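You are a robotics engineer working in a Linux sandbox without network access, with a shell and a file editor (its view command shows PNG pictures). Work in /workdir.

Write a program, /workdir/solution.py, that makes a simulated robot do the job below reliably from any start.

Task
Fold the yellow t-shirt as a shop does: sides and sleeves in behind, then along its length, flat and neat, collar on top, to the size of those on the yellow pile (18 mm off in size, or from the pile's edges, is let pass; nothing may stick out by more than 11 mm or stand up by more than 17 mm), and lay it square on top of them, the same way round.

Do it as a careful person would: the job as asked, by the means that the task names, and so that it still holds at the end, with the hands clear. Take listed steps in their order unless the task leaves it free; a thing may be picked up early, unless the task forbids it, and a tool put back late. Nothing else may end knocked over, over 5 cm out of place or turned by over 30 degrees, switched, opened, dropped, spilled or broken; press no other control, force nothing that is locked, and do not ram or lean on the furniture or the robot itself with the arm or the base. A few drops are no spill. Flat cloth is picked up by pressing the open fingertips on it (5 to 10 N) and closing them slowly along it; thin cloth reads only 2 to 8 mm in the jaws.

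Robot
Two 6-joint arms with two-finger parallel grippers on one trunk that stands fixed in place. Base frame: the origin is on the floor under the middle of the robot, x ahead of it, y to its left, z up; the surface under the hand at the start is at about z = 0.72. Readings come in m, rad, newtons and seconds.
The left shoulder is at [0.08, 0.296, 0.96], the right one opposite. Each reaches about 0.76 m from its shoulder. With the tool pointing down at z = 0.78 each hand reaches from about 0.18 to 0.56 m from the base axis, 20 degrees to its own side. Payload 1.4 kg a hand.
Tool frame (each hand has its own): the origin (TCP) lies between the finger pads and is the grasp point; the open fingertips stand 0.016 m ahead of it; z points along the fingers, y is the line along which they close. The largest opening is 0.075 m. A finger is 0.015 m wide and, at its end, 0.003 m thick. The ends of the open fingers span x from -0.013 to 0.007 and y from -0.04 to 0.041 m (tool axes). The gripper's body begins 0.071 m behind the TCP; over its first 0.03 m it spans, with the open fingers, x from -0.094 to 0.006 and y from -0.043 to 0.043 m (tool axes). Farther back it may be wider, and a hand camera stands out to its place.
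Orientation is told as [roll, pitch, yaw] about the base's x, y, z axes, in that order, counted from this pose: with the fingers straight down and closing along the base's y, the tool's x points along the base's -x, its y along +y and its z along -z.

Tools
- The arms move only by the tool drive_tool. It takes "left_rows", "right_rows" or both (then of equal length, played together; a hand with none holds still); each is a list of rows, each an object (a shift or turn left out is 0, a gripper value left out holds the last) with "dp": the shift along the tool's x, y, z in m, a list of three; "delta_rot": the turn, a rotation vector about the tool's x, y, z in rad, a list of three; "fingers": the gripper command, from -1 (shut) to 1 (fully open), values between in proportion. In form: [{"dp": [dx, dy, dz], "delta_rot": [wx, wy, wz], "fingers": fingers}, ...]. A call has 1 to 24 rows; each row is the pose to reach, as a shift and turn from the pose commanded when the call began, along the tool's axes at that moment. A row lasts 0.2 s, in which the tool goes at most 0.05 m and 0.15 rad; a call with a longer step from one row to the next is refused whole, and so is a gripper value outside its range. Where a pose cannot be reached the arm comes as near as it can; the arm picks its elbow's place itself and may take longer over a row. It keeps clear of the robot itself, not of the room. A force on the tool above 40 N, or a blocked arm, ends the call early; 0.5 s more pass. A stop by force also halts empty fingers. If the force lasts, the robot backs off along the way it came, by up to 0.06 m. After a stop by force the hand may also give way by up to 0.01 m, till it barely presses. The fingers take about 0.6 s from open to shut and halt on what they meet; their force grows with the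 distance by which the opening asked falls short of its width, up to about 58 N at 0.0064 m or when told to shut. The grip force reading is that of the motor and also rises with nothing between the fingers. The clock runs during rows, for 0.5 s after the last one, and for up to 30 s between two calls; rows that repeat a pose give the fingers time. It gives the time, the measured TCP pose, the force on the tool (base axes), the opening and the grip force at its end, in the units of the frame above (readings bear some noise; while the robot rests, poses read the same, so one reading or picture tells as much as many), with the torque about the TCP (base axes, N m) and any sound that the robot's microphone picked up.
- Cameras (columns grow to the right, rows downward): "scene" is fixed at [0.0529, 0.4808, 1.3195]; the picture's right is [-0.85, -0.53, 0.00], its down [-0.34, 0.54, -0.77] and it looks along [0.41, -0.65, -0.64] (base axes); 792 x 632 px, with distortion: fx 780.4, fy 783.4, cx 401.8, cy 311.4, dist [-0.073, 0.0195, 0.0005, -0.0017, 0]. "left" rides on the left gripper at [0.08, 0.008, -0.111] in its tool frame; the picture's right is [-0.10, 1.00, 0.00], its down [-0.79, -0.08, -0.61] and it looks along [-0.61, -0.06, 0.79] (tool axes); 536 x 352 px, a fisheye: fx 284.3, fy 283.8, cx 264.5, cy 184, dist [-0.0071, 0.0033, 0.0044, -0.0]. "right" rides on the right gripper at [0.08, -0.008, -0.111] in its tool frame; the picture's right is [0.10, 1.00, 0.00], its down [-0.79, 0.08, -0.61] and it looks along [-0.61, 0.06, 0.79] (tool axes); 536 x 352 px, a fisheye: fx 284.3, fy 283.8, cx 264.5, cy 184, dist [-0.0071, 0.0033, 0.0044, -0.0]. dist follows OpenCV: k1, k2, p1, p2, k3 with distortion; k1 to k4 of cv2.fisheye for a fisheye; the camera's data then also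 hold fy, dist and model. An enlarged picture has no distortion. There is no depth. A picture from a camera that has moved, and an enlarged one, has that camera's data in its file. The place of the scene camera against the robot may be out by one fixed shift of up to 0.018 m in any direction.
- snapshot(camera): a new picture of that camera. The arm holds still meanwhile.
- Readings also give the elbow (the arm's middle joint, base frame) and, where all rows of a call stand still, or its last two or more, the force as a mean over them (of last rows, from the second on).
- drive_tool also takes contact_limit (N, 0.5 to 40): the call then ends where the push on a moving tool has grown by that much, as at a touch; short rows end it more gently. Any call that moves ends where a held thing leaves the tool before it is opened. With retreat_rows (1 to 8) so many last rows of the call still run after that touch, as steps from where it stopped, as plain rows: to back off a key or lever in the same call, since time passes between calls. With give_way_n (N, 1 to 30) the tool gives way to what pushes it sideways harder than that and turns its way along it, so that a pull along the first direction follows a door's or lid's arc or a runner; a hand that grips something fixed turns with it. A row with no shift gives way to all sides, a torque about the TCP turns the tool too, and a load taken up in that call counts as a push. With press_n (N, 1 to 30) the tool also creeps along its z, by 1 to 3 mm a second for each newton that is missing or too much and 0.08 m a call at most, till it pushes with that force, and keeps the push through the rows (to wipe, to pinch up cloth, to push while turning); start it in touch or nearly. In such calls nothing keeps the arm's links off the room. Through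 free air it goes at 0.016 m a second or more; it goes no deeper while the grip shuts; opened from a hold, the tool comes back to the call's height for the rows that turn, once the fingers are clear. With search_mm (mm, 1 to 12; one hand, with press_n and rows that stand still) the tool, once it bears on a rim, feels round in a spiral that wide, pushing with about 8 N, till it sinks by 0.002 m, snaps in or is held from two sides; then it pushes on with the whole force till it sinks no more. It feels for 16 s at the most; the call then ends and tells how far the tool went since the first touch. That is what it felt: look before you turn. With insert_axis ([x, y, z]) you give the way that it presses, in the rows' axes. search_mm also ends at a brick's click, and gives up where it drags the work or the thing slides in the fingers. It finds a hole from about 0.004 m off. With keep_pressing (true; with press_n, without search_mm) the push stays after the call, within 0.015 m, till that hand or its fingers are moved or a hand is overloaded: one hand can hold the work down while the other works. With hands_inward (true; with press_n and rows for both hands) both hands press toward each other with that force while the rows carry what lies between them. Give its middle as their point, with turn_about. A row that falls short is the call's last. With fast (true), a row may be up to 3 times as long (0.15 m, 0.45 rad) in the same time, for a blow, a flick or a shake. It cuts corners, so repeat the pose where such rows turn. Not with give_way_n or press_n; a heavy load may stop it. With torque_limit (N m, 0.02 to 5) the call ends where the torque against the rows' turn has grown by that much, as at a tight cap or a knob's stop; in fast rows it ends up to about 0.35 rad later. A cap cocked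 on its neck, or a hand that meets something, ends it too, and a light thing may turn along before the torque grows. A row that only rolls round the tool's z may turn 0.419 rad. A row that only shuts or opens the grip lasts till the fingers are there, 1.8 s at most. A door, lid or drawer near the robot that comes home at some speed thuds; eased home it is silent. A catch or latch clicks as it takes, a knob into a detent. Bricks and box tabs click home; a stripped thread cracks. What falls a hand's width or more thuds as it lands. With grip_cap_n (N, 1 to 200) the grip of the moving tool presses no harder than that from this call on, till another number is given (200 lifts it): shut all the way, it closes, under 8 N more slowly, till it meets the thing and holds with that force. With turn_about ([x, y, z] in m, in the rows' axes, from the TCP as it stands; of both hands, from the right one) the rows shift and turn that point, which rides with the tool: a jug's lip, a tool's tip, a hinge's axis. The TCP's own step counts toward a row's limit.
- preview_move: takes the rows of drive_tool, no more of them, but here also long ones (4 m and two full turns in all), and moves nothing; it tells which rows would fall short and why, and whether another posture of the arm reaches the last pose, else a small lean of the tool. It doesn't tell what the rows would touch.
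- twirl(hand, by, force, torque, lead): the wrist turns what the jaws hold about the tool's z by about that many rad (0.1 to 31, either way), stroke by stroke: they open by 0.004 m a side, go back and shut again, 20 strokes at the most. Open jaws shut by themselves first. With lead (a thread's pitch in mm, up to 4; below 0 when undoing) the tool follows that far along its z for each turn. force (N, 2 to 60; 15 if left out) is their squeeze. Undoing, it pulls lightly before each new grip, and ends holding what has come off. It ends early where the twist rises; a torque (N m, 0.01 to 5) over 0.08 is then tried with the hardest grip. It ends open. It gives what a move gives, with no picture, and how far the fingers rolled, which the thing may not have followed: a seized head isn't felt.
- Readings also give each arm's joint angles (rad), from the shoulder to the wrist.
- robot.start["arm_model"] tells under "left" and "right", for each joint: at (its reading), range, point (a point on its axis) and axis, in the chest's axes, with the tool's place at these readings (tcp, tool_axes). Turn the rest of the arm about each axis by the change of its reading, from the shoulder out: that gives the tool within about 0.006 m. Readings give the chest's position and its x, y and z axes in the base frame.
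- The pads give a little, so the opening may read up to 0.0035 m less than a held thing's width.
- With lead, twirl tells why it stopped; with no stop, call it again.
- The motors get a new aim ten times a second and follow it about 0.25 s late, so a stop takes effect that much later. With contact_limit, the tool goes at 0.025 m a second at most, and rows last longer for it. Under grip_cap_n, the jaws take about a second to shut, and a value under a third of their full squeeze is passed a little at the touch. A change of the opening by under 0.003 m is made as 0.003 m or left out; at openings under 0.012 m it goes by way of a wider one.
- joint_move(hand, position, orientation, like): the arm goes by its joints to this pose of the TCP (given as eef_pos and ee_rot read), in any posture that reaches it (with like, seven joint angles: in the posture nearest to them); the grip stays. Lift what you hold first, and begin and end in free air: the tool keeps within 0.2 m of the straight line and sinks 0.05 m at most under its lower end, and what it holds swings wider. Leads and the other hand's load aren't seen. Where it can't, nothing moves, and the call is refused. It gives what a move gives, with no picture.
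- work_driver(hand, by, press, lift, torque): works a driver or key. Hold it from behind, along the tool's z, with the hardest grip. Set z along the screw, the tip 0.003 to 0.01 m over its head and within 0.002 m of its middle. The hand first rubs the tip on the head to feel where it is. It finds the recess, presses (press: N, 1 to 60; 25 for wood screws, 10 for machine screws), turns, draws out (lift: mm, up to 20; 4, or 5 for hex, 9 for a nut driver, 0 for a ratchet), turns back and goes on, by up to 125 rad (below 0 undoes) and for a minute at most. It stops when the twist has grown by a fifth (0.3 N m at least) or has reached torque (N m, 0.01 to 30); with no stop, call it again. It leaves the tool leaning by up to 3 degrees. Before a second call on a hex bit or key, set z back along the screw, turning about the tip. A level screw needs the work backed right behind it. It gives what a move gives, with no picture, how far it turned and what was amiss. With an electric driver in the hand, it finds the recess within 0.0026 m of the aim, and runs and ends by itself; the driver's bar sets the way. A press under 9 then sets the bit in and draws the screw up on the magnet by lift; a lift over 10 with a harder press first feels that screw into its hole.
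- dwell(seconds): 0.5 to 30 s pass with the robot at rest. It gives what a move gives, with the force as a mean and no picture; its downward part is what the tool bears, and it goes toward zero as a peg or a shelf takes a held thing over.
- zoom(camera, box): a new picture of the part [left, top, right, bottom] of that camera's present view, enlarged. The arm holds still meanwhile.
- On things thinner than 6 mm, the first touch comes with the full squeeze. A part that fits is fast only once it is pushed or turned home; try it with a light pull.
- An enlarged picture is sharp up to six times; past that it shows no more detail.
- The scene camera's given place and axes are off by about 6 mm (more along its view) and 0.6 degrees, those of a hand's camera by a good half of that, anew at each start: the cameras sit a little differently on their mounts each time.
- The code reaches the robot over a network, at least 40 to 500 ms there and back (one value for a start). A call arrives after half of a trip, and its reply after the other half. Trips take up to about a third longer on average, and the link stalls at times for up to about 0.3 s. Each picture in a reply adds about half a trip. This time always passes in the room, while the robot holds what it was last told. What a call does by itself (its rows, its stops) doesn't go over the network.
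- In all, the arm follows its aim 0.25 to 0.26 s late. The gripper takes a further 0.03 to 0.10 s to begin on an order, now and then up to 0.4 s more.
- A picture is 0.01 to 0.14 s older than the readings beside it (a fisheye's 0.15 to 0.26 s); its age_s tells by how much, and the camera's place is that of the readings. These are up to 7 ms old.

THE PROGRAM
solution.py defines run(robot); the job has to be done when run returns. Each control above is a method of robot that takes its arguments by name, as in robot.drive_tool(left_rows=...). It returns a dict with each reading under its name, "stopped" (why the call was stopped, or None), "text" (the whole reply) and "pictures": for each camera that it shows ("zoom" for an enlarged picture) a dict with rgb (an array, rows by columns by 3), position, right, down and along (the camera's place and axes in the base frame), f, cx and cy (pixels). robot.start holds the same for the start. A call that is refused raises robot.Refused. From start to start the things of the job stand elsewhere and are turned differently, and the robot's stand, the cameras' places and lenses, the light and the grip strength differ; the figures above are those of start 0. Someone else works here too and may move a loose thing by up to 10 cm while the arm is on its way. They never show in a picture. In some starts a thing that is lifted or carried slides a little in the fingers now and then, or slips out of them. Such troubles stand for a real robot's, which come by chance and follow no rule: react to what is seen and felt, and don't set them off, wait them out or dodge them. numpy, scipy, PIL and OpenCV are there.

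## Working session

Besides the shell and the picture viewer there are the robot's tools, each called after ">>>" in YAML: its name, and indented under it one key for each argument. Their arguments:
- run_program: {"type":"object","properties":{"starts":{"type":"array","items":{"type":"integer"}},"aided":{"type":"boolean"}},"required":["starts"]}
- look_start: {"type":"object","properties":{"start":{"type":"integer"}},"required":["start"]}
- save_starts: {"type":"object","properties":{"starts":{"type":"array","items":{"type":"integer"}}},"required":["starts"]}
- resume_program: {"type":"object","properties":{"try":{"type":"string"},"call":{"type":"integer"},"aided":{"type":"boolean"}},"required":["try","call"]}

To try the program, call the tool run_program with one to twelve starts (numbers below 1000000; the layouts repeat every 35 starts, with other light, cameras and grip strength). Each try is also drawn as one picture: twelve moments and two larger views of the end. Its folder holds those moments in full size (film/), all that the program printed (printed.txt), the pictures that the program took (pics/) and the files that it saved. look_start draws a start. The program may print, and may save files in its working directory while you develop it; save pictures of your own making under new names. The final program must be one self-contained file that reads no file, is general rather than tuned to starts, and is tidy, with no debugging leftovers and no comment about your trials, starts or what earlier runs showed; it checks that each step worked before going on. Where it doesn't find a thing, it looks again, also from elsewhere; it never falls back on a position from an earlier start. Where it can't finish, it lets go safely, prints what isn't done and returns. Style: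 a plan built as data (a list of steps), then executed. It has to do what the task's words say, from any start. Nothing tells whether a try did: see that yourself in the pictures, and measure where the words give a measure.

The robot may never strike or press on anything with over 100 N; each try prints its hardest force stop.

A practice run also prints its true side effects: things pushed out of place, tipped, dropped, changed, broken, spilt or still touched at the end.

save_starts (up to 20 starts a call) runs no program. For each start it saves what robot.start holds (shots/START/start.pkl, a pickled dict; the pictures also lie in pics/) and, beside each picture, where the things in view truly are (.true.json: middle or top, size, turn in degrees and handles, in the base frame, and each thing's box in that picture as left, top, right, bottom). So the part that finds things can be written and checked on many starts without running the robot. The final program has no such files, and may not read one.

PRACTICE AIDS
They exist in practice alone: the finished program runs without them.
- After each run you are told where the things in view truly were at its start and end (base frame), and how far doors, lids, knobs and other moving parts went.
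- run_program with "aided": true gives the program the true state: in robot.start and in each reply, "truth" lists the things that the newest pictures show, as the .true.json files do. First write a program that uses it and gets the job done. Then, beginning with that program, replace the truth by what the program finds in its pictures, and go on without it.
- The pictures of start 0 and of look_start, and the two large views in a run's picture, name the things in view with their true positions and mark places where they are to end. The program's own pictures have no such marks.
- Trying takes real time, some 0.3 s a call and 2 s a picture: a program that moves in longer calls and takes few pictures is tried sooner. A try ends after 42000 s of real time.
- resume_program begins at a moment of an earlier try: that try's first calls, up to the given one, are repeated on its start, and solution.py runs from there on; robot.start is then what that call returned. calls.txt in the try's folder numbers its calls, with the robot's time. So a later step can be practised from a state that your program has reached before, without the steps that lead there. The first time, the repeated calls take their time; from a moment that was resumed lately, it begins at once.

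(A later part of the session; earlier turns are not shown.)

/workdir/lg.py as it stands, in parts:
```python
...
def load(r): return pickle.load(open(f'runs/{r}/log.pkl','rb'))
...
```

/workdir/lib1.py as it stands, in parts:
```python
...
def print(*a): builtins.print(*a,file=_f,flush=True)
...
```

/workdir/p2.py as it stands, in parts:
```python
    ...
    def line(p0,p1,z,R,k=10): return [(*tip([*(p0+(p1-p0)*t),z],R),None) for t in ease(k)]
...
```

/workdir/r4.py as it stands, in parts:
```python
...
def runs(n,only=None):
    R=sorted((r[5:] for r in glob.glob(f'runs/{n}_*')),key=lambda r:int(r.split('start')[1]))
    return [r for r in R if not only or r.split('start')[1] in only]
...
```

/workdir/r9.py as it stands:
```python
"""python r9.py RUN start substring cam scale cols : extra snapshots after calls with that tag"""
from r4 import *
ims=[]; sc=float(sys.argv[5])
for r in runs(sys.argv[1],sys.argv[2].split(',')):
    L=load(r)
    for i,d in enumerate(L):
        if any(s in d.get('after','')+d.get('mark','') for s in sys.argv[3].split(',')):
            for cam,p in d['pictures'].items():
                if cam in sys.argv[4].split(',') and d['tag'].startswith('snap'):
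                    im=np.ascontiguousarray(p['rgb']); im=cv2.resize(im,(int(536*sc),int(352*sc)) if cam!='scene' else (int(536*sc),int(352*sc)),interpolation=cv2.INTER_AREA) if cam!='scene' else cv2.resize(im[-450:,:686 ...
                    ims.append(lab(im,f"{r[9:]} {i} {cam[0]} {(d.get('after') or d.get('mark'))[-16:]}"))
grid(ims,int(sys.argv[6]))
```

View /workdir/v/m.jpg

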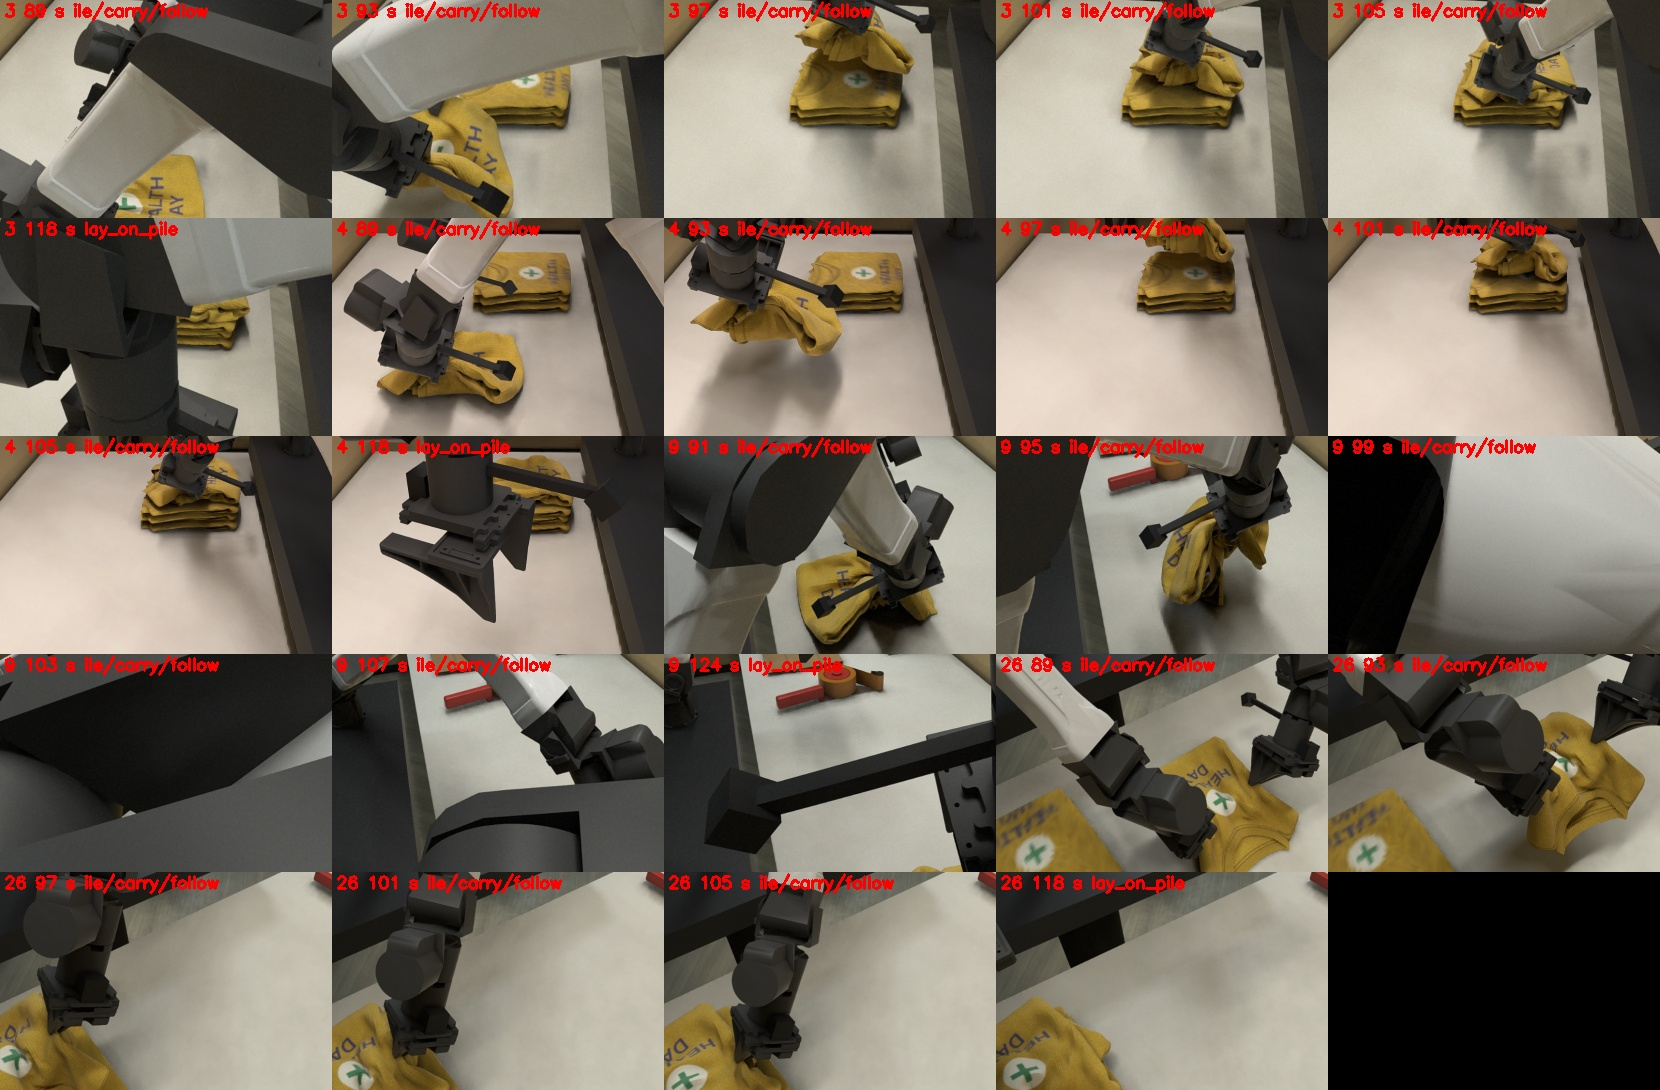

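```bash
cd /workdir && ls runs | sed 's/_start.*//' | sort | uniq -c | tr '\n' ' '; echo; cat r4.py; cat r7old.py; ls old old/*
```

```text
      1 002       1 004       1 005       3 006       6 008       1 009      12 010       5 011       1 012      12 013      12 014       3 015       2 016      12 017       5 018      12 019       6 020      12 021       4 022      12 023      12 024 
"""python r4.py RUN tag,tag,... [starts] : merged top views at the first fit with that tag"""
from r2 import *
def merged(P,place,hd,z,ur,vr,res):
    V=[topview(p,place,hd,z,ur,vr,res) for p in P]; M=[(v.min(2)>.08)*(v.max(2)>.3)*1.+1e-3 for v in V]
    return u8(sum(v*m[...,None] for v,m in zip(V,M))/sum(M)[...,None])
def runs(n,only=None):
    R=sorted((r[5:] for r in glob.glob(f'runs/{n}_*')),key=lambda r:int(r.split('start')[1]))
    return [r for r in R if not only or r.split('start')[1] in only]
if __name__=='__main__':
  ims=[]; tags=sys.argv[2].split(',')
  for tag in tags:
   for r in runs(sys.argv[1],sys.argv[3:]):
    L=load(r); I=fits(L,tag); im=np.zeros((280,270,3),np.uint8)
    if I:
        P,F=fitpics(L,I[0]); im=merged(P,F['place'],F['heading'],.727,.28,.27,.002)[:280,:270]; lab(im,f"{r[9:]} {F['agree']:.2f}")
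    ims.append(im)
  grid(ims,6)
"""python r7.py RUN : numbers and top views of the packet as laid"""
from r4 import *
ims=[]
for r in runs(sys.argv[1],sys.argv[2:]):
    L=load(r); v=eval(open(f'runs/{r}/log.txt').readline()[4:]); T=truths(r)
    P=[d for d in L if d['tag'].endswith('take_by_sides/follow')]
    print(r[9:],{k[-5:]:x for k,x in v.items() if k not in('FOLD_TILTS','SIDE_PINCHES','STRIP_PLACE')},'jaws',[(round(d['left_opening']*1e3,1),round(d['right_opening']*1e3,1)) for d in P],[l.strip()[8:60] for l in open(f'runs/{r}/log.txt') if l.startswith('TROUBLE')][:3])
    for k,t,pl in T:
        if t and k in('turn_strip','fold_in_half'):
            nk=np.array(t['neck'][:2]); c=np.array(t['centre'][:2]); h=bearing(nk-c) if k=='turn_strip' else h; o=nk-unit(h)*(.2435 if k=='turn_strip' else .12)
            print('   ',k[-5:],f(order(loc(t['corners'],o,h))),'own',f(loc(t['own_corners'],o,h)),t['top_z'])
        if t and pl and k=='fold_onto_pile':
            o,h=np.array(pl[-1][0][:2]),pl[-1][1]
            print('    laid ',f(order(loc(t['corners'],o,h))),'own',f(loc(t['own_corners']+[t['neck']],o,h),.782),t['top_z'],t['lies_open'],'pile',[int(x*1e3) for x in loc([p[0] for p in pl],o,h)[:2,0]],round(h))
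            I=fits(L,'shirt_is_on_pile')
            if I:
                P,F=fitpics(L,I[0]); im=u8(topview(P[0],o,h,.795,.168,.168,.0012))[:280,:280]; cv2.rectangle(im,(140-89,140-102),(140+89,140+102),(0,0,255),1); ims.append(lab(im,f"{r[9:]} {t['top_z']}"))
grid(ims,6)
old:
src014
src017
src019
src021
src023

old/src014:
a_geom.py
b_vision.py
c_shapes.py
d_move.py
e_job.py
x_extra.py
z_dev.py

old/src017:
a_geom.py
b_vision.py
c_shapes.py
d_move.py
e_job.py
x_extra.py
x_ghost.py
z_dev.py

old/src019:
a_geom.py
b_vision.py
c_shapes.py
d_move.py
e_job.py
x_extra.py
x_ghost.py
z_dev.py

old/src021:
a_geom.py
b_vision.py
c_shapes.py
d_move.py
e_job.py
x_extra.py
x_ghost.py
z_dev.py

old/src023:
a_geom.py
b_vision.py
c_shapes.py
d_move.py
e_job.py
x_extra.py
x_ghost.py
z_dev.py
```

```bash
cd /workdir && python r7old.py 019 | grep -v strip | cut -c1-230; cp v/m.jpg v/a.jpg; python r4.py 024 packet_is_folded; cp v/m.jpg v/b.jpg; sed -n '/def fold_onto_pile/,/^def shirt_is_on/p' old/src019/e_job.py; cat mk7.py mk8.py | cut -c1-260
```

```text
3 {'LAY': [(0.19, 0.27, 45), (0.18, 0.195, 42), (0.1, 0.125, 35), (0.0, 0.06, 28)], '_SPAN': 0.12, 'FORCE': 12, 'ENING': 0.05} jaws [] []
    laid  ( -89  -76) ( 126  -95) (  93  143) (-118   92) own ( 105   84   7) ( 124  -10   7) (  87   33   5) (  90    7  19) ( 124   34  -4) 0.814 0.29 pile [12, 18] 5
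4 {'LAY': [(0.25, 0.26, 45), (0.235, 0.185, 42), (0.13, 0.085, 33), (0.02, 0.04, 27)], '_SPAN': 0.12, 'FORCE': 12, 'ENING': 0.05} jaws [] []
    laid  ( -70  -69) ( 152 -104) ( 144  126) ( -77   99) own ( 138   72  -4) ( 151  -37 -16) ( 118   27   3) ( 113  -23  14) ( 152    7 -20) 0.815 0.28 pile [28, 33] -16
5 {'LAY': [(0.145, 0.29, 45), (0.14, 0.235, 42), (0.01, 0.125, 33), (-0.06, 0.055, 26)], '_SPAN': 0.12, 'FORCE': 12, 'ENING': 0.05} jaws [] []
    laid  (-109  -68) ( 120 -105) ( 117  116) ( -96   89) own ( 127   66   8) ( 127  -40   0) (  64   43   6) (  97  -22  12) ( 128  -25   4) 0.819 0.27 pile [4, 10] -17
7 {'LAY': [(0.19, 0.27, 45), (0.18, 0.195, 42), (0.1, 0.125, 35), (0.0, 0.06, 28)], '_SPAN': 0.16, 'FORCE': 12, 'ENING': 0.05} jaws [] []
    laid  (-112  -79) ( 112 -123) ( 104  128) ( -93   87) own ( 122   53  12) ( 117  -42   9) (  90    5   9) ( 112   21   8) ( 129  -23   7) 0.819 0.3 pile [8, 13] -5
8 {'LAY': [(0.25, 0.26, 45), (0.235, 0.185, 42), (0.13, 0.085, 33), (0.02, 0.04, 27)], '_SPAN': 0.16, 'FORCE': 20, 'ENING': 0.06} jaws [] []
    laid  (   0  -94) ( 203 -122) ( 193  123) (   1   81) own ( 204   55 -55) ( 206  -72 -54) ( 167   -8 -43) ( 174   -5 -47) ( 210  -17 -60) 0.814 0.27 pile [47, 31] -14
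9 {'LAY': [(0.25, 0.26, 45), (0.235, 0.185, 42), (0.13, 0.085, 33), (0.02, 0.04, 27)], '_SPAN': 0.12, 'FORCE': 20, 'ENING': 0.06} jaws [] ['a move was stopped: stopped in row 1 (right hand): t', 'the pile is not back in its place'
    laid  (  -2  -86) ( 187 -135) ( 194   97) (  -2   72) own ( 168   66 -60) ( 171  -43 -59) ( 159   19 -48) ( 160  -41 -26) ( 205  -22 -60) 0.819 0.26 pile [37, 24] 20
13 {'LAY': [(0.25, 0.26, 45), (0.235, 0.185, 42), (0.13, 0.085, 33), (0.02, 0.04, 27)], '_SPAN': 0.16, 'FORCE': 12, 'ENING': 0.05} jaws [] []
    laid  (  -9 -100) ( 216 -120) ( 205   94) (   6   82) own ( 202   29 -51) ( 199  -39 -39) ( 173   18 -16) ( 178  -52  -7) ( 208  -38 -49) 0.812 0.25 pile [67, 60] -9
16 {'LAY': [(0.145, 0.29, 45), (0.14, 0.235, 42), (0.01, 0.125, 33), (-0.06, 0.055, 26)], '_SPAN': 0.12, 'FORCE': 20, 'ENING': 0.06} jaws [] ['a move was stopped: stopped in row 13 (right hand): ']
    laid  (-117  -80) ( 112 -104) ( 117  107) ( -97   98) own (  68  -32   4) (  66  -25   9) (  79   16  14) (  56  -28  18) ( 155    8 -10) 0.829 0.29 pile [4, 10] -9
26 {'LAY': [(0.145, 0.29, 45), (0.14, 0.235, 42), (0.01, 0.125, 33), (-0.06, 0.055, 26)], '_SPAN': 0.16, 'FORCE': 12, 'ENING': 0.05} jaws [] []
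    laid  ( -98  -84) ( 120 -120) ( 107  126) ( -99   84) own ( 122   57   8) ( 131  -99 -15) (  88   25   7) ( 100    4  12) ( 129   -8   1) 0.818 0.29 pile [8, 13] 9
29 {'LAY': [(0.145, 0.29, 45), (0.14, 0.235, 42), (0.01, 0.125, 33), (-0.06, 0.055, 26)], '_SPAN': 0.16, 'FORCE': 20, 'ENING': 0.06} jaws [] []
    laid  (-116  -96) ( 104 -121) ( 117  110) (-110   98) own (  73   19   2) (  72  -74   1) (  79  -29   8) (  63  -26  22) ( 149   12  -7) 0.83 0.33 pile [7, 13] 5
30 {'LAY': [(0.19, 0.27, 45), (0.18, 0.195, 42), (0.1, 0.125, 35), (0.0, 0.06, 28)], '_SPAN': 0.12, 'FORCE': 20, 'ENING': 0.06} jaws [] ['a move was stopped: stopped in row 1 (right hand): t']
    laid  (-119  -63) ( 109 -114) ( 118  103) (-111   84) own (  89   69   4) (  90  -27   6) (  51   41   5) (  73  -37  16) ( 126   -9  -5) 0.827 0.28 pile [5, 10] -6
34 {'LAY': [(0.19, 0.27, 45), (0.18, 0.195, 42), (0.1, 0.125, 35), (0.0, 0.06, 28)], '_SPAN': 0.16, 'FORCE': 20, 'ENING': 0.06} jaws [] []
    laid  (-104  -77) ( 111 -122) ( 119  120) (-102  103) own ( 124   67  10) ( 113  -21  10) ( 101    0   7) (  89   12  14) ( 130   20  -2) 0.813 0.31 pile [19, 26] -18
def fold_onto_pile(job):
    """Hang the strip from its middle, and lay both halves on the pile, the hem's half below."""
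    hands = job.hands

    def across(height, span=FOLD_SPAN, swing=0):
        hem, middle, shoulder = ((job.shirt.at(u, HALF) + job.shirt.at(u, -HALF)) / 2 for u in (HEM, 0, SHOULDER))
        heading = bearing(shoulder - hem)
        middle += unit(heading) * ((job.shirt.at(BADGE, 0) - middle) @ unit(heading) - BADGE + FOLD_AT)
        return [*middle, STRIP.top + height, heading, span, swing, *FOLD_TILTS]

    def on_pile(along, height, swing):
        return [*job.pile.at(along, 0), PILE_TOP + height, job.pile.heading, FOLD_SPAN, swing, FOLD_TILTS[0] + 5 * (height > 0.2), FOLD_TILTS[1]]

    def carry(waypoints, count):
        hands.carry(abreast(curve(waypoints, count), True))

    job.take(lambda height: abreast(across(height, FOLD_SPAN + max(height - 0.04, 0)), True), (0.14, 0.04), FOLD_OPENING, FOLD_FORCE)
    end = -LENGTH / 2 + (FOLD_OPENING + 0.01 * job.attempt) / 2 - 0.003
    lifted = across(0.07, swing=4)
    hanging = np.add(across(0.32, swing=32), [0.03, -0.06, 0, (job.pile.heading - job.shirt.heading) / 2, 0, 0, 0, 0])
    carry([across(0), lifted], 4)
    carry([lifted, across(0.16, swing=12), hanging, on_pile(*LAY[0])], 17)
    job.pile = job.look_again(job.pile, PILE)
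    carry([on_pile(*stage) for stage in LAY[:-1]], 10)
    job.pile = job.look_again(job.pile, PILE_NEAR_HALF)
    carry([on_pile(*stage) for stage in LAY[-2:] + [(end + 0.012, 0.024, 24), (end, 0.016, 24)]], 10)
    hands.release(-0.012 * unit(job.pile.heading), 0.04)
    hands.move({"left": PARKED, "right": [*job.pile.at(-0.05, -0.06), 0.98, job.pile.heading + 20, 0, 0]}, WIDE)
    job.pile = Thing(ON_PILE, job.pile.place, job.pile.heading)


def shirt_is_on_pile(job):
from build import *
S=[35,38,40+70+105,42,43,44,48,51,57,61,64,65]; V={}
for i,s in enumerate(S):
    V[s]=dict(SIDE_SPAN=[.395,.385][i//6],FOLD_SPAN=[.145,.17][i%2],LANDING=[.125,.15][i//2%2],PAT=[0,0,-.085][i%3])
build(V,open('src/x_extra.py').read()); print(S)
from build import *
G=lambda m,i,o,f,s:dict(MODE=m,GRIP_IN=i,GRIP_OPENING=o,GRIP_FORCE=f,GRIP_SWING=s)
V={0:G('A',.035,.045,10,0),1:G('A',.02,.06,10,12),3:G('A',.03,.075,10,8),4:G('A',.045,.06,15,0),5:G('A',.028,.045,10,8),7:G('A',.02,.06,6,12),8:G('A',.035,.045,6,0),
   13:G('B',.04,.045,10,0),16:G('B',.045,.06,10,0),26:G('B',.025,.06,10,-10),30:G('B',.04,.045,18,0),44:G('B',.03,.06,6,-6)}
for i,s in enumerate(V): V[s].update(FLAP_TOE=[0,40][i%2],FLAP_ARC=[.75,.6][i//2%2],RETURN_FORCE=[12,20][i//3%2])
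build(V,open('src/x_extra.py').read()); print(list(V))
```

View /workdir/v/a.jpg

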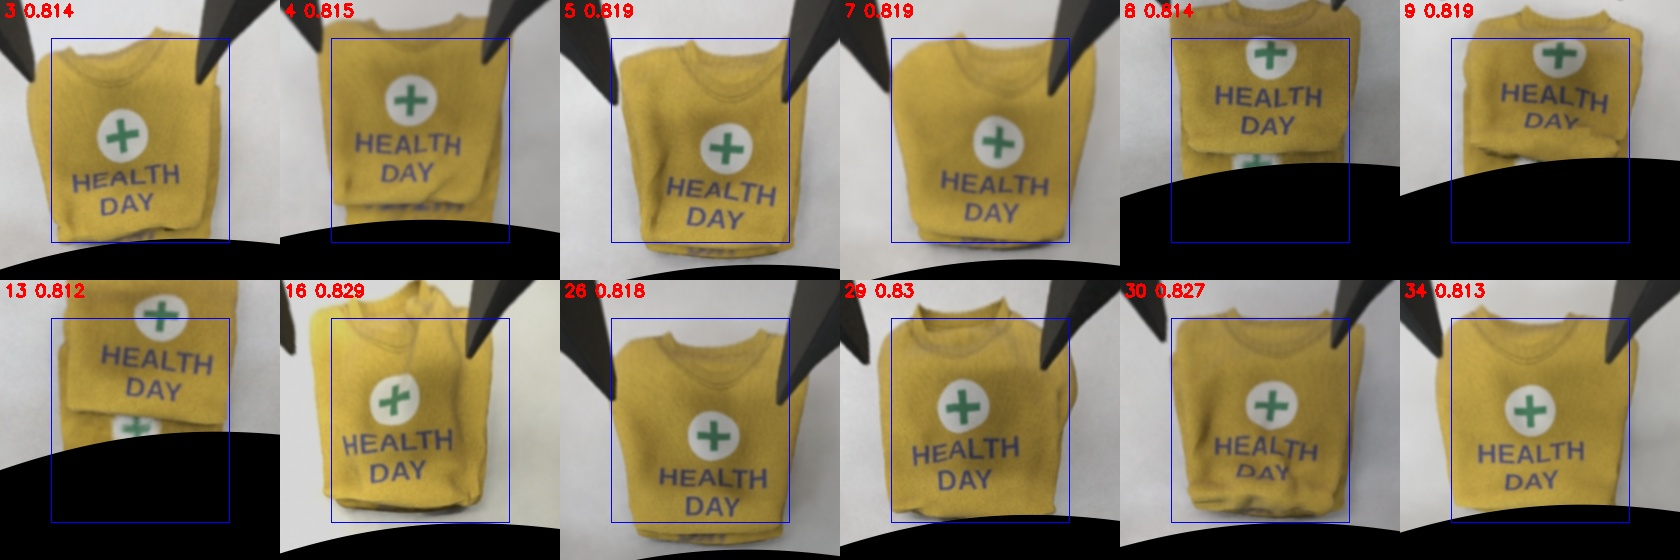

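View /workdir/v/b.jpg

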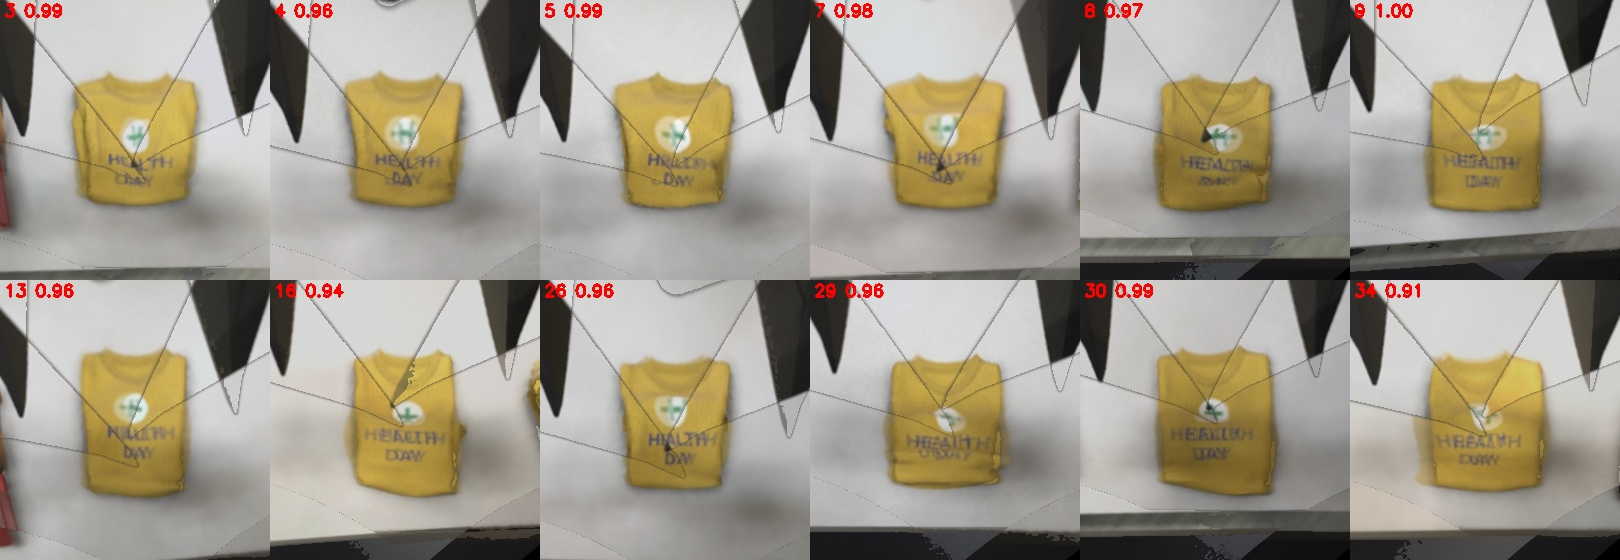

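```bash
cd /workdir && python r9.py 024 3,4,26,7 push_pile scene 0.62 5; python - <<'E'
from r4 import *
for s in ['3','4','26','7','16','30']:
    r=runs('024',[s])[0]; L=load(r)
    print(r)
    for i,d in enumerate(L):
        if 'push_pile' in d['tag'] and 'right_eef_pos' in d and not d['tag'].startswith('snap'):
            print('  ',i,d['tag'][-22:],np.round(d['right_eef_pos'],3),np.round(np.degrees(d['right_ee_rot'])),np.round(d['right_force']),d.get('stopped'))
E
```

```text
024_start3
   120 /push_pile/move/follow [ 0.4 -0.1  0.9] [ 3. 12. 99.] [1. 0. 1.] None
   121 /push_pile/move/follow [ 0.4 -0.1  0.8] [  2.  12. 100.] [2. 2. 0.] None
   122 _pile/push_pile/follow [ 0.4 -0.3  0.8] [  0.  11. 104.] [0. 2. 1.] None
   124 _pile/push_pile/follow [ 0.4 -0.3  0.9] [  1.  12. 104.] [ 1.  0. -2.] None
   128 /push_pile/move/follow [ 0.4 -0.3  0.9] [  2.  12. 101.] [ 1. -1.  0.] None
   129 /push_pile/move/follow [ 0.4 -0.3  0.8] [  1.  12. 102.] [-1.  0. -0.] None
   130 _pile/push_pile/follow [ 0.4 -0.4  0.8] [  0.  12. 103.] [-2.  1.  3.] None
   132 _pile/push_pile/follow [ 0.4 -0.4  0.9] [ -0.  12. 104.] [-2. -1. -2.] None
   138 /push_pile/move/follow [ 0.4 -0.3  0.9] [-4. 12. 90.] [-0.  0.  0.] None
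   139 /push_pile/move/follow [ 0.4 -0.3  0.8] [-3. 12. 90.] [-0. -0.  0.] None
   140 _pile/push_pile/follow [ 0.4 -0.4  0.8] [ -3.  16. 102.] [-5.  4.  8.] None
   142 _pile/push_pile/follow [ 0.4 -0.4  0.9] [ -5.  15. 103.] [-0. -1. -1.] None
   148 /push_pile/move/follow [ 0.4 -0.4  0.9] [ -4.  15. 112.] [ 3.  0. -0.] None
   149 /push_pile/move/follow [ 0.4 -0.4  0.8] [ -4.  15. 112.] [-2.  0.  1.] None
   150 _pile/push_pile/follow [ 0.4 -0.5  0.8] [-3. 16. 99.] [-3.  2.  6.] None
   152 _pile/push_pile/follow [ 0.4 -0.4  0.9] [-5. 15. 99.] [-1.  0. -2.] None
024_start4
   120 /push_pile/move/follow [ 0.3 -0.1  0.9] [ 1. 17. 96.] [-1. -2. -0.] None
   121 /push_pile/move/follow [ 0.3 -0.1  0.8] [ 0. 16. 96.] [-1.  0.  0.] None
   122 _pile/push_pile/follow [ 0.4 -0.3  0.8] [-1. 18. 77.] [-0.  5.  9.] None
   124 _pile/push_pile/follow [ 0.4 -0.2  0.9] [ 2. 15. 77.] [-0.  0. -1.] None
   128 /push_pile/move/follow [ 0.4 -0.2  0.9] [ 0. 16. 77.] [-1. -1. -0.] None
   129 /push_pile/move/follow [ 0.4 -0.2  0.8] [-1. 17. 78.] [-3.  2. 10.] None
   130 _pile/push_pile/follow [ 0.3 -0.3  0.8] [-1. 16. 80.] [ 4. 11. 22.] None
   132 _pile/push_pile/follow [ 0.3 -0.3  0.9] [ 1. 17. 81.] [ 2.  0. -2.] None
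024_start26
   120 /push_pile/move/follow [ 0.4 -0.1  0.9] [ -0.  12. 103.] [-0.  0.  1.] None
   121 /push_pile/move/follow [ 0.4 -0.1  0.8] [ -1.  12. 103.] [ 1. -1.  1.] None
   122 _pile/push_pile/follow [ 0.4 -0.2  0.8] [ -2.  13. 104.] [1. 3. 3.] None
   124 _pile/push_pile/follow [ 0.4 -0.2  0.9] [ -1.  12. 105.] [-2. -1. -1.] None
024_start7
   120 /push_pile/move/follow [ 0.4 -0.1  0.9] [ 4. 15. 96.] [-3. -3.  1.] None
   121 /push_pile/move/follow [ 0.4 -0.1  0.8] [ 3. 15. 96.] [1. 0. 0.] None
   122 _pile/push_pile/follow [ 0.4 -0.2  0.8] [ 3. 15. 89.] [2. 3. 2.] None
   124 _pile/push_pile/follow [ 0.4 -0.1  0.9] [ 3. 16. 89.] [-5. -5. -2.] None
024_start16
   159 /push_pile/move/follow [ 0.3 -0.1  0.9] [ 2. 17. 99.] [0. 0. 1.] None
   160 /push_pile/move/follow [ 0.3 -0.1  0.9] [  2.  17. 108.] [ 0. -2.  0.] None
   161 /push_pile/move/follow [ 0.3 -0.1  0.7] [  3.  19. 109.] [-1.  2. 12.] None
   162 _pile/push_pile/follow [ 0.3 -0.2  0.7] [  5.  19. 109.] [-1.  6. 16.] None
   164 _pile/push_pile/follow [ 0.3 -0.2  0.9] [  0.  14. 106.] [ 0.  1. -2.] None
   172 /push_pile/move/follow [ 0.4 -0.2  0.9] [ 1. 17. 72.] [-5. -4. -0.] None
   173 /push_pile/move/follow [ 0.4 -0.2  0.7] [ 2. 19. 73.] [-0. -1.  1.] None
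   174 _pile/push_pile/follow [ 0.4 -0.2  0.7] [-1.  9. 73.] [ 6. 15. 18.] None
024_start30
   138 /push_pile/move/follow [ 0.4 -0.1  0.9] [-4. 12. 74.] [-6. -4. -0.] None
   139 /push_pile/move/follow [ 0.4 -0.1  0.8] [ 2. 18. 74.] [-3. -2.  1.] None
   140 _pile/push_pile/follow [ 0.4 -0.3  0.7] [ 3. 16. 84.] [2. 2. 0.] None
   142 _pile/push_pile/follow [ 0.4 -0.3  0.9] [ 3. 17. 85.] [ 1.  1. -2.] None
   146 /push_pile/move/follow [ 0.4 -0.3  0.9] [ 2. 18. 85.] [1. 0. 0.] None
   147 /push_pile/move/follow [ 0.4 -0.3  0.7] [ 3. 18. 86.] [ 1. -0.  2.] None
   148 _pile/push_pile/follow [ 0.4 -0.3  0.7] [ 2. 17. 80.] [1. 2. 0.] None
   150 _pile/push_pile/follow [ 0.4 -0.3  0.9] [ 3. 19. 80.] [-1.  0. -3.] None
   154 /push_pile/move/follow [ 0.2 -0.4  0.9] [  1. -11. -13.] [0. 0. 1.] None
   155 /push_pile/move/follow [ 0.2 -0.4  0.8] [  1. -11. -13.] [-0.  0.  2.] None
   156 _pile/push_pile/follow [ 0.2 -0.4  0.8] [  1. -11. -13.] [-2.  0.  0.] None
```

View /workdir/v/m.jpg

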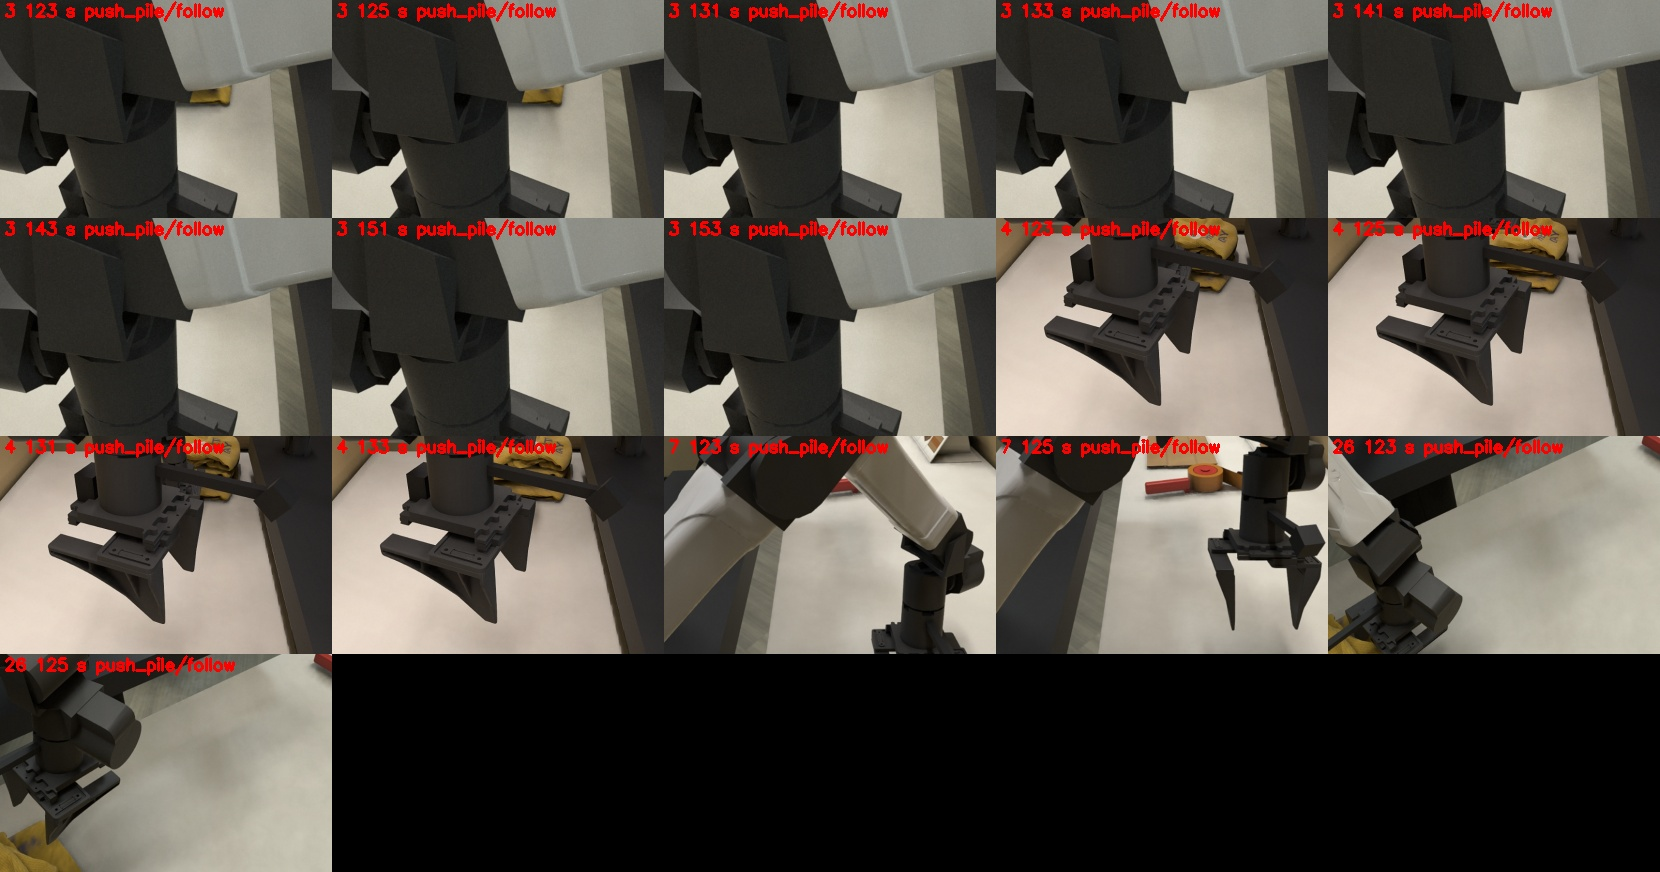

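```bash
cd /workdir && cat src/z_dev.py d3.py; python - <<'E'
from r4 import *
from scipy.spatial.transform import Rotation as R
def tipz(d,h): return (d[h+'_eef_pos'][2]+(R.from_euler('xyz',d[h+'_ee_rot']).as_matrix()@[0,0,-.016])[2]-.72)*1e3
for r in runs('024'):
    L=load(r); out=[]
    for i,d in enumerate(L):
        if 'right_eef_pos' in d and not d['tag'].startswith('snap'):
            t=d['tag']
            if t.endswith('/press') or t.endswith('press/drive'): out.append('P%s %.0f/%.0f'%(t.split('/')[-3][:6],tipz(d,'left'),tipz(d,'right')))
            if 'push_pile' in t and tipz(d,'right')<60: out.append('push %.0f (%.0fN)'%(tipz(d,'right'),d['right_force'][2]))
    print(r[9:],' | '.join(out))
E
```

```text
# ================================================================ development only
import builtins, inspect, pickle, time, traceback
_LOG, _TXT, _T0 = [], open('log.txt', 'w'), time.time()
def note(*a): builtins.print(*a, file=_TXT, flush=True)
def _where():
    f, names = inspect.currentframe(), []
    while f:
        if f.f_code.co_name in ('carry_out', 'run', '_run'): break
        names.append(f.f_code.co_name); f = f.f_back
    return '/'.join(n for n in reversed(names) if n not in ('_where', 'drive_tool', 'snapshot', 'drive', '<listcomp>', '<dictcomp>', '_rec', '_fit', 'dwell', 'check'))
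_JOB = []
class Spy:
    def __init__(s, robot): s.r, s.start, s.Refused, s.last = robot, robot.start, robot.Refused, robot.start; _LOG.append({**robot.start, 'tag': 'start'})
    def _rec(s, r, kind, **k): _LOG.append({**s.last, **r, 'tag': kind + _where(), **k}); return r
    def drive_tool(s, **a):
        r = s.last = s._rec(s.r.drive_tool(**a), '', args=a); n = len(a.get('left_rows') or a.get('right_rows'))
        note(len(_LOG) - 1, _LOG[-1]['tag'], n, f"t={r['clock']:.1f} real={time.time()-_T0:.0f}", r['stopped'] or '')
        for h in HANDS:
            if h + '_rows' in a and _JOB:
                arm = _JOB[0].hands.arms[h]; arm.read(r); _LOG[-1][h + '_tip'] = arm.tip(); _LOG[-1][h + '_aim'] = arm.pose
                note('     ', h[0], np.round(arm.tip(), 4), 'off', np.round((arm.tip() - arm.pose[:3]) * 1e3, 1), 'F', r[h + '_force'], r[h + '_opening'])
        for l in r['text'].split('\n'):
            if 'reach' in l or 'sound' in l or 'left the' in l or 'leant' in l: note('    >>', l)
        return r
    def dwell(s, **a): r = s.last = s._rec(s.r.dwell(**a), 'dwell '); return r
    def snapshot(s, camera): return s._rec(s.r.snapshot(camera=camera), 'snap ')
_fit0 = fit
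def fit(pictures, guess, *a, **k):
    t0 = time.process_time(); t = _fit0(pictures, guess, *a, **k); name = next(n for n, v in globals().items() if v is t.shape)
    _LOG[-1].setdefault('fits', []).append(dict(shape=name, place=t.place, heading=t.heading, warp=t.warp, n=t.edge_count, agree=t.agreement, errors=[(p.arm.hand, p.error) for p in pictures]))
    note('  FIT', len(_LOG) - 1, name, np.round(t.place, 4), round(t.heading, 1), np.round(t.warp.ravel() * 1e3).astype(int), t.edge_count, round(t.agreement, 2), f'cpu {time.process_time()-t0:.2f}')
    return t
def mark(job, name, cams=('scene',)):
    T = []
    for c in cams: T += job.hands.robot.snapshot(camera=c).get('truth') or []; _LOG[-1]['mark'] = name
    sh = next((t for t in T if 'neck' in t), None); pl = sorted({str(t): t for t in T if t['name'].startswith('folded')}.values(), key=lambda t: t['centre'][2])
    if T: note('TRUTH', name, repr((sh, [(t['centre'], t['yaw'] + 90) for t in pl])))
_A0 = Arm.aims
def _aims(s, poses):
    out = _A0(s, poses); e = [np.degrees(np.linalg.norm(rotvec(R @ tool_axes(*p[3:]).T))) for p, (_, R) in zip(poses, out)]
    if max(e) > 9: k = int(np.argmax(e)); note('  ORI', s.hand, _where(), round(e[k]), np.round(poses[k], 2))
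    return out
Arm.aims = _aims
_J0 = Job.__init__
def _init(s, robot): _J0(s, robot); _JOB.append(s)
Job.__init__ = _init
_T1 = Trouble.__init__
def _ti(s, *a): _T1(s, *a); note('TROUBLE', *a)
Trouble.__init__ = _ti
def _marked(step):
    def check(job):
        try: step.check(job)
        finally: mark(job, step.action.__name__)
    return step._replace(check=check)
_run = run
def run(robot):
    global PLAN
    key = next((tuple(np.round(t['centre'][:2], 3)) for t in robot.start.get('truth') or [] if 'neck' in t), None)
    v = VAR.get(key, VAR.get(None, {})); note('VAR', v); globals().update(v)
    if 'EXTRA' in globals(): EXTRA()
    PLAN = [_marked(s) for s in PLAN]
    try: _run(Spy(robot))
    except Exception: builtins.print(traceback.format_exc()[-600:]); note(traceback.format_exc())
    finally: pickle.dump(_LOG, open('log.pkl', 'wb'))
"""dry runs of given variants over layouts: shortfalls of place and orientation"""
from build import *
import sys,dry,io,contextlib
def check(V,starts=None):
    for s,v in V.items():
        build({None:v},'','tmp/sol_dry.py'); f=io.StringIO()
        with contextlib.redirect_stdout(f): dry.dry(s,'/workdir/tmp/sol_dry.py')
        t=f.getvalue().strip().split('\n'); print(s,t[-1],t[:-1][:4])
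        for l in open('tmp/log.txt'):
            if 'ORI' in l or 'TROUBLE' in l or 'Error' in l: print('    ',l.strip()[:150])
3 Pturn 3/5 | Ptake 0/1 | Pturn 5/5 | Ptake 2/11 | Pfetch_ 246/56 | Play_on 10/21 | push 22 (0N) | push 20 (1N) | push 21 (-0N) | push 23 (3N) | push 21 (0N) | push 21 (8N) | push 21 (1N) | push 22 (6N)
4 Pturn 1/2 | Ptake 2/2 | Pturn 7/5 | Ptake 5/7 | Pfetch_ 246/57 | Play_on 12/15 | push 17 (0N) | push 23 (9N) | push 20 (10N) | push 19 (22N)
5 Pturn 0/1 | Ptake 3/2 | Pturn 10/6 | Ptake 8/7 | Pfetch_ 244/57 | Play_on 19/15 | push 17 (2N) | push 16 (-1N)
7 Pturn 6/3 | Ptake 3/3 | Pturn 7/6 | Ptake 7/6 | Pfetch_ 245/55 | Play_on 17/14 | push 15 (0N) | push 16 (2N)
8 Pturn 5/3 | Ptake 3/4 | Pturn 8/5 | Ptake 6/5 | Pfetch_ 245/56 | Play_on 15/11 | push 13 (2N) | push 10 (-0N)
9 Pturn 6/2 | Ptake 1/4 | Pturn 6/5 | Ptake 5/4 | Pfetch_ 245/56 | Play_on 11/10 | push 13 (1N) | push 10 (-2N)
13 Pturn 8/1 | Ptake 4/1 | Pturn 8/5 | Ptake 7/3 | Pfetch_ 247/55 | Play_on 14/9 | push 11 (2N) | push 9 (-1N) | push 11 (2N) | push 10 (-0N) | push 13 (3N) | push 9 (3N)
16 Pturn 1/2 | Ptake 5/5 | Pturn 8/4 | Ptake 10/2 | Pfetch_ 248/57 | Play_on 18/5 | Play_on 19/6 | Play_on 19/5 | push 14 (12N) | push 9 (16N) | push 8 (1N) | push 2 (18N)
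26 Pturn 3/4 | Ptake 3/0 | Pturn 6/6 | Ptake 6/8 | Pfetch_ 245/56 | Play_on 16/20 | push 23 (1N) | push 23 (3N)
29 Pturn 1/3 | Ptake 2/4 | Pturn 6/6 | Ptake 5/2 | Pfetch_ 246/56 | Play_on 12/7 | push 11 (3N) | push 4 (-2N) | push 10 (3N) | push 7 (0N) | push 9 (2N) | push 8 (2N)
30 Pturn 5/1 | Ptake 2/2 | Pturn 7/7 | Ptake 6/5 | Pfetch_ 245/56 | Play_on 14/12 | Play_on 13/12 | push 15 (1N) | push 9 (0N) | push 12 (2N) | push 12 (0N) | push 39 (2N) | push 38 (0N)
34 Pturn 3/4 | Ptake 1/4 | Pturn 5/6 | Ptake 2/4 | Pfetch_ 245/56 | Play_on 9/11 | push 12 (3N) | push 10 (-1N)
```

```bash
cd /workdir && python - <<'E'
from r4 import *
from scipy.spatial.transform import Rotation as R
ims=[]
for s,i in (('4',123),('7',125)):
    L=load(runs('024',[s])[0]); d=L[i]; p=d['pictures']['scene']; im=np.ascontiguousarray(p['rgb']).copy()
    Rm=R.from_euler('xyz',d['left_ee_rot']).as_matrix()@np.diag([-1.,1,-1]); t=np.array(d['left_eef_pos'])
    A=np.array([p['right'],p['down'],p['along']]); K=np.array([[p['f'],0,p['cx']],[0,p.get('fy',p['f']),p['cy']],[0,0,1]])
    def pr(x): 
        c=A@(t+Rm@np.array(x)-p['position']); return cv2.projectPoints(c[None],np.zeros(3),np.zeros(3),K,np.array(p['dist']))[0].ravel()
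    c=pr([0,0,-.05]); x0,y0=int(max(c[0]-200,0)),int(max(c[1]-170,0)); im=cv2.resize(np.clip(im[y0:y0+340,x0:x0+400]*1.8,0,255).astype(np.uint8),None,fx=2,fy=2,interpolation=cv2.INTER_CUBIC)
    q=lambda x: tuple(int(v) for v in (pr(x)-[x0,y0])*2)
    for y in(-.0375,.0375):
        for a,b,col in[([0,y,.016],[0,y,-.071],(255,0,0)),([0,y,-.071],[-.094,y,-.071],(0,255,0)),([0,y,-.071],[0,y*2.5,-.071],(0,0,255))]: cv2.line(im,q(a),q(b),col,1)
    cv2.circle(im,q([.08,.008,-.111]),4,(255,0,255),-1)
    o=np.zeros((680,800,3),np.uint8); o[:im.shape[0],:im.shape[1]]=im; ims.append(o)
cv2.imwrite('v/m.jpg',np.hstack(ims)[...,::-1])
E
```

```text
(no output)
```

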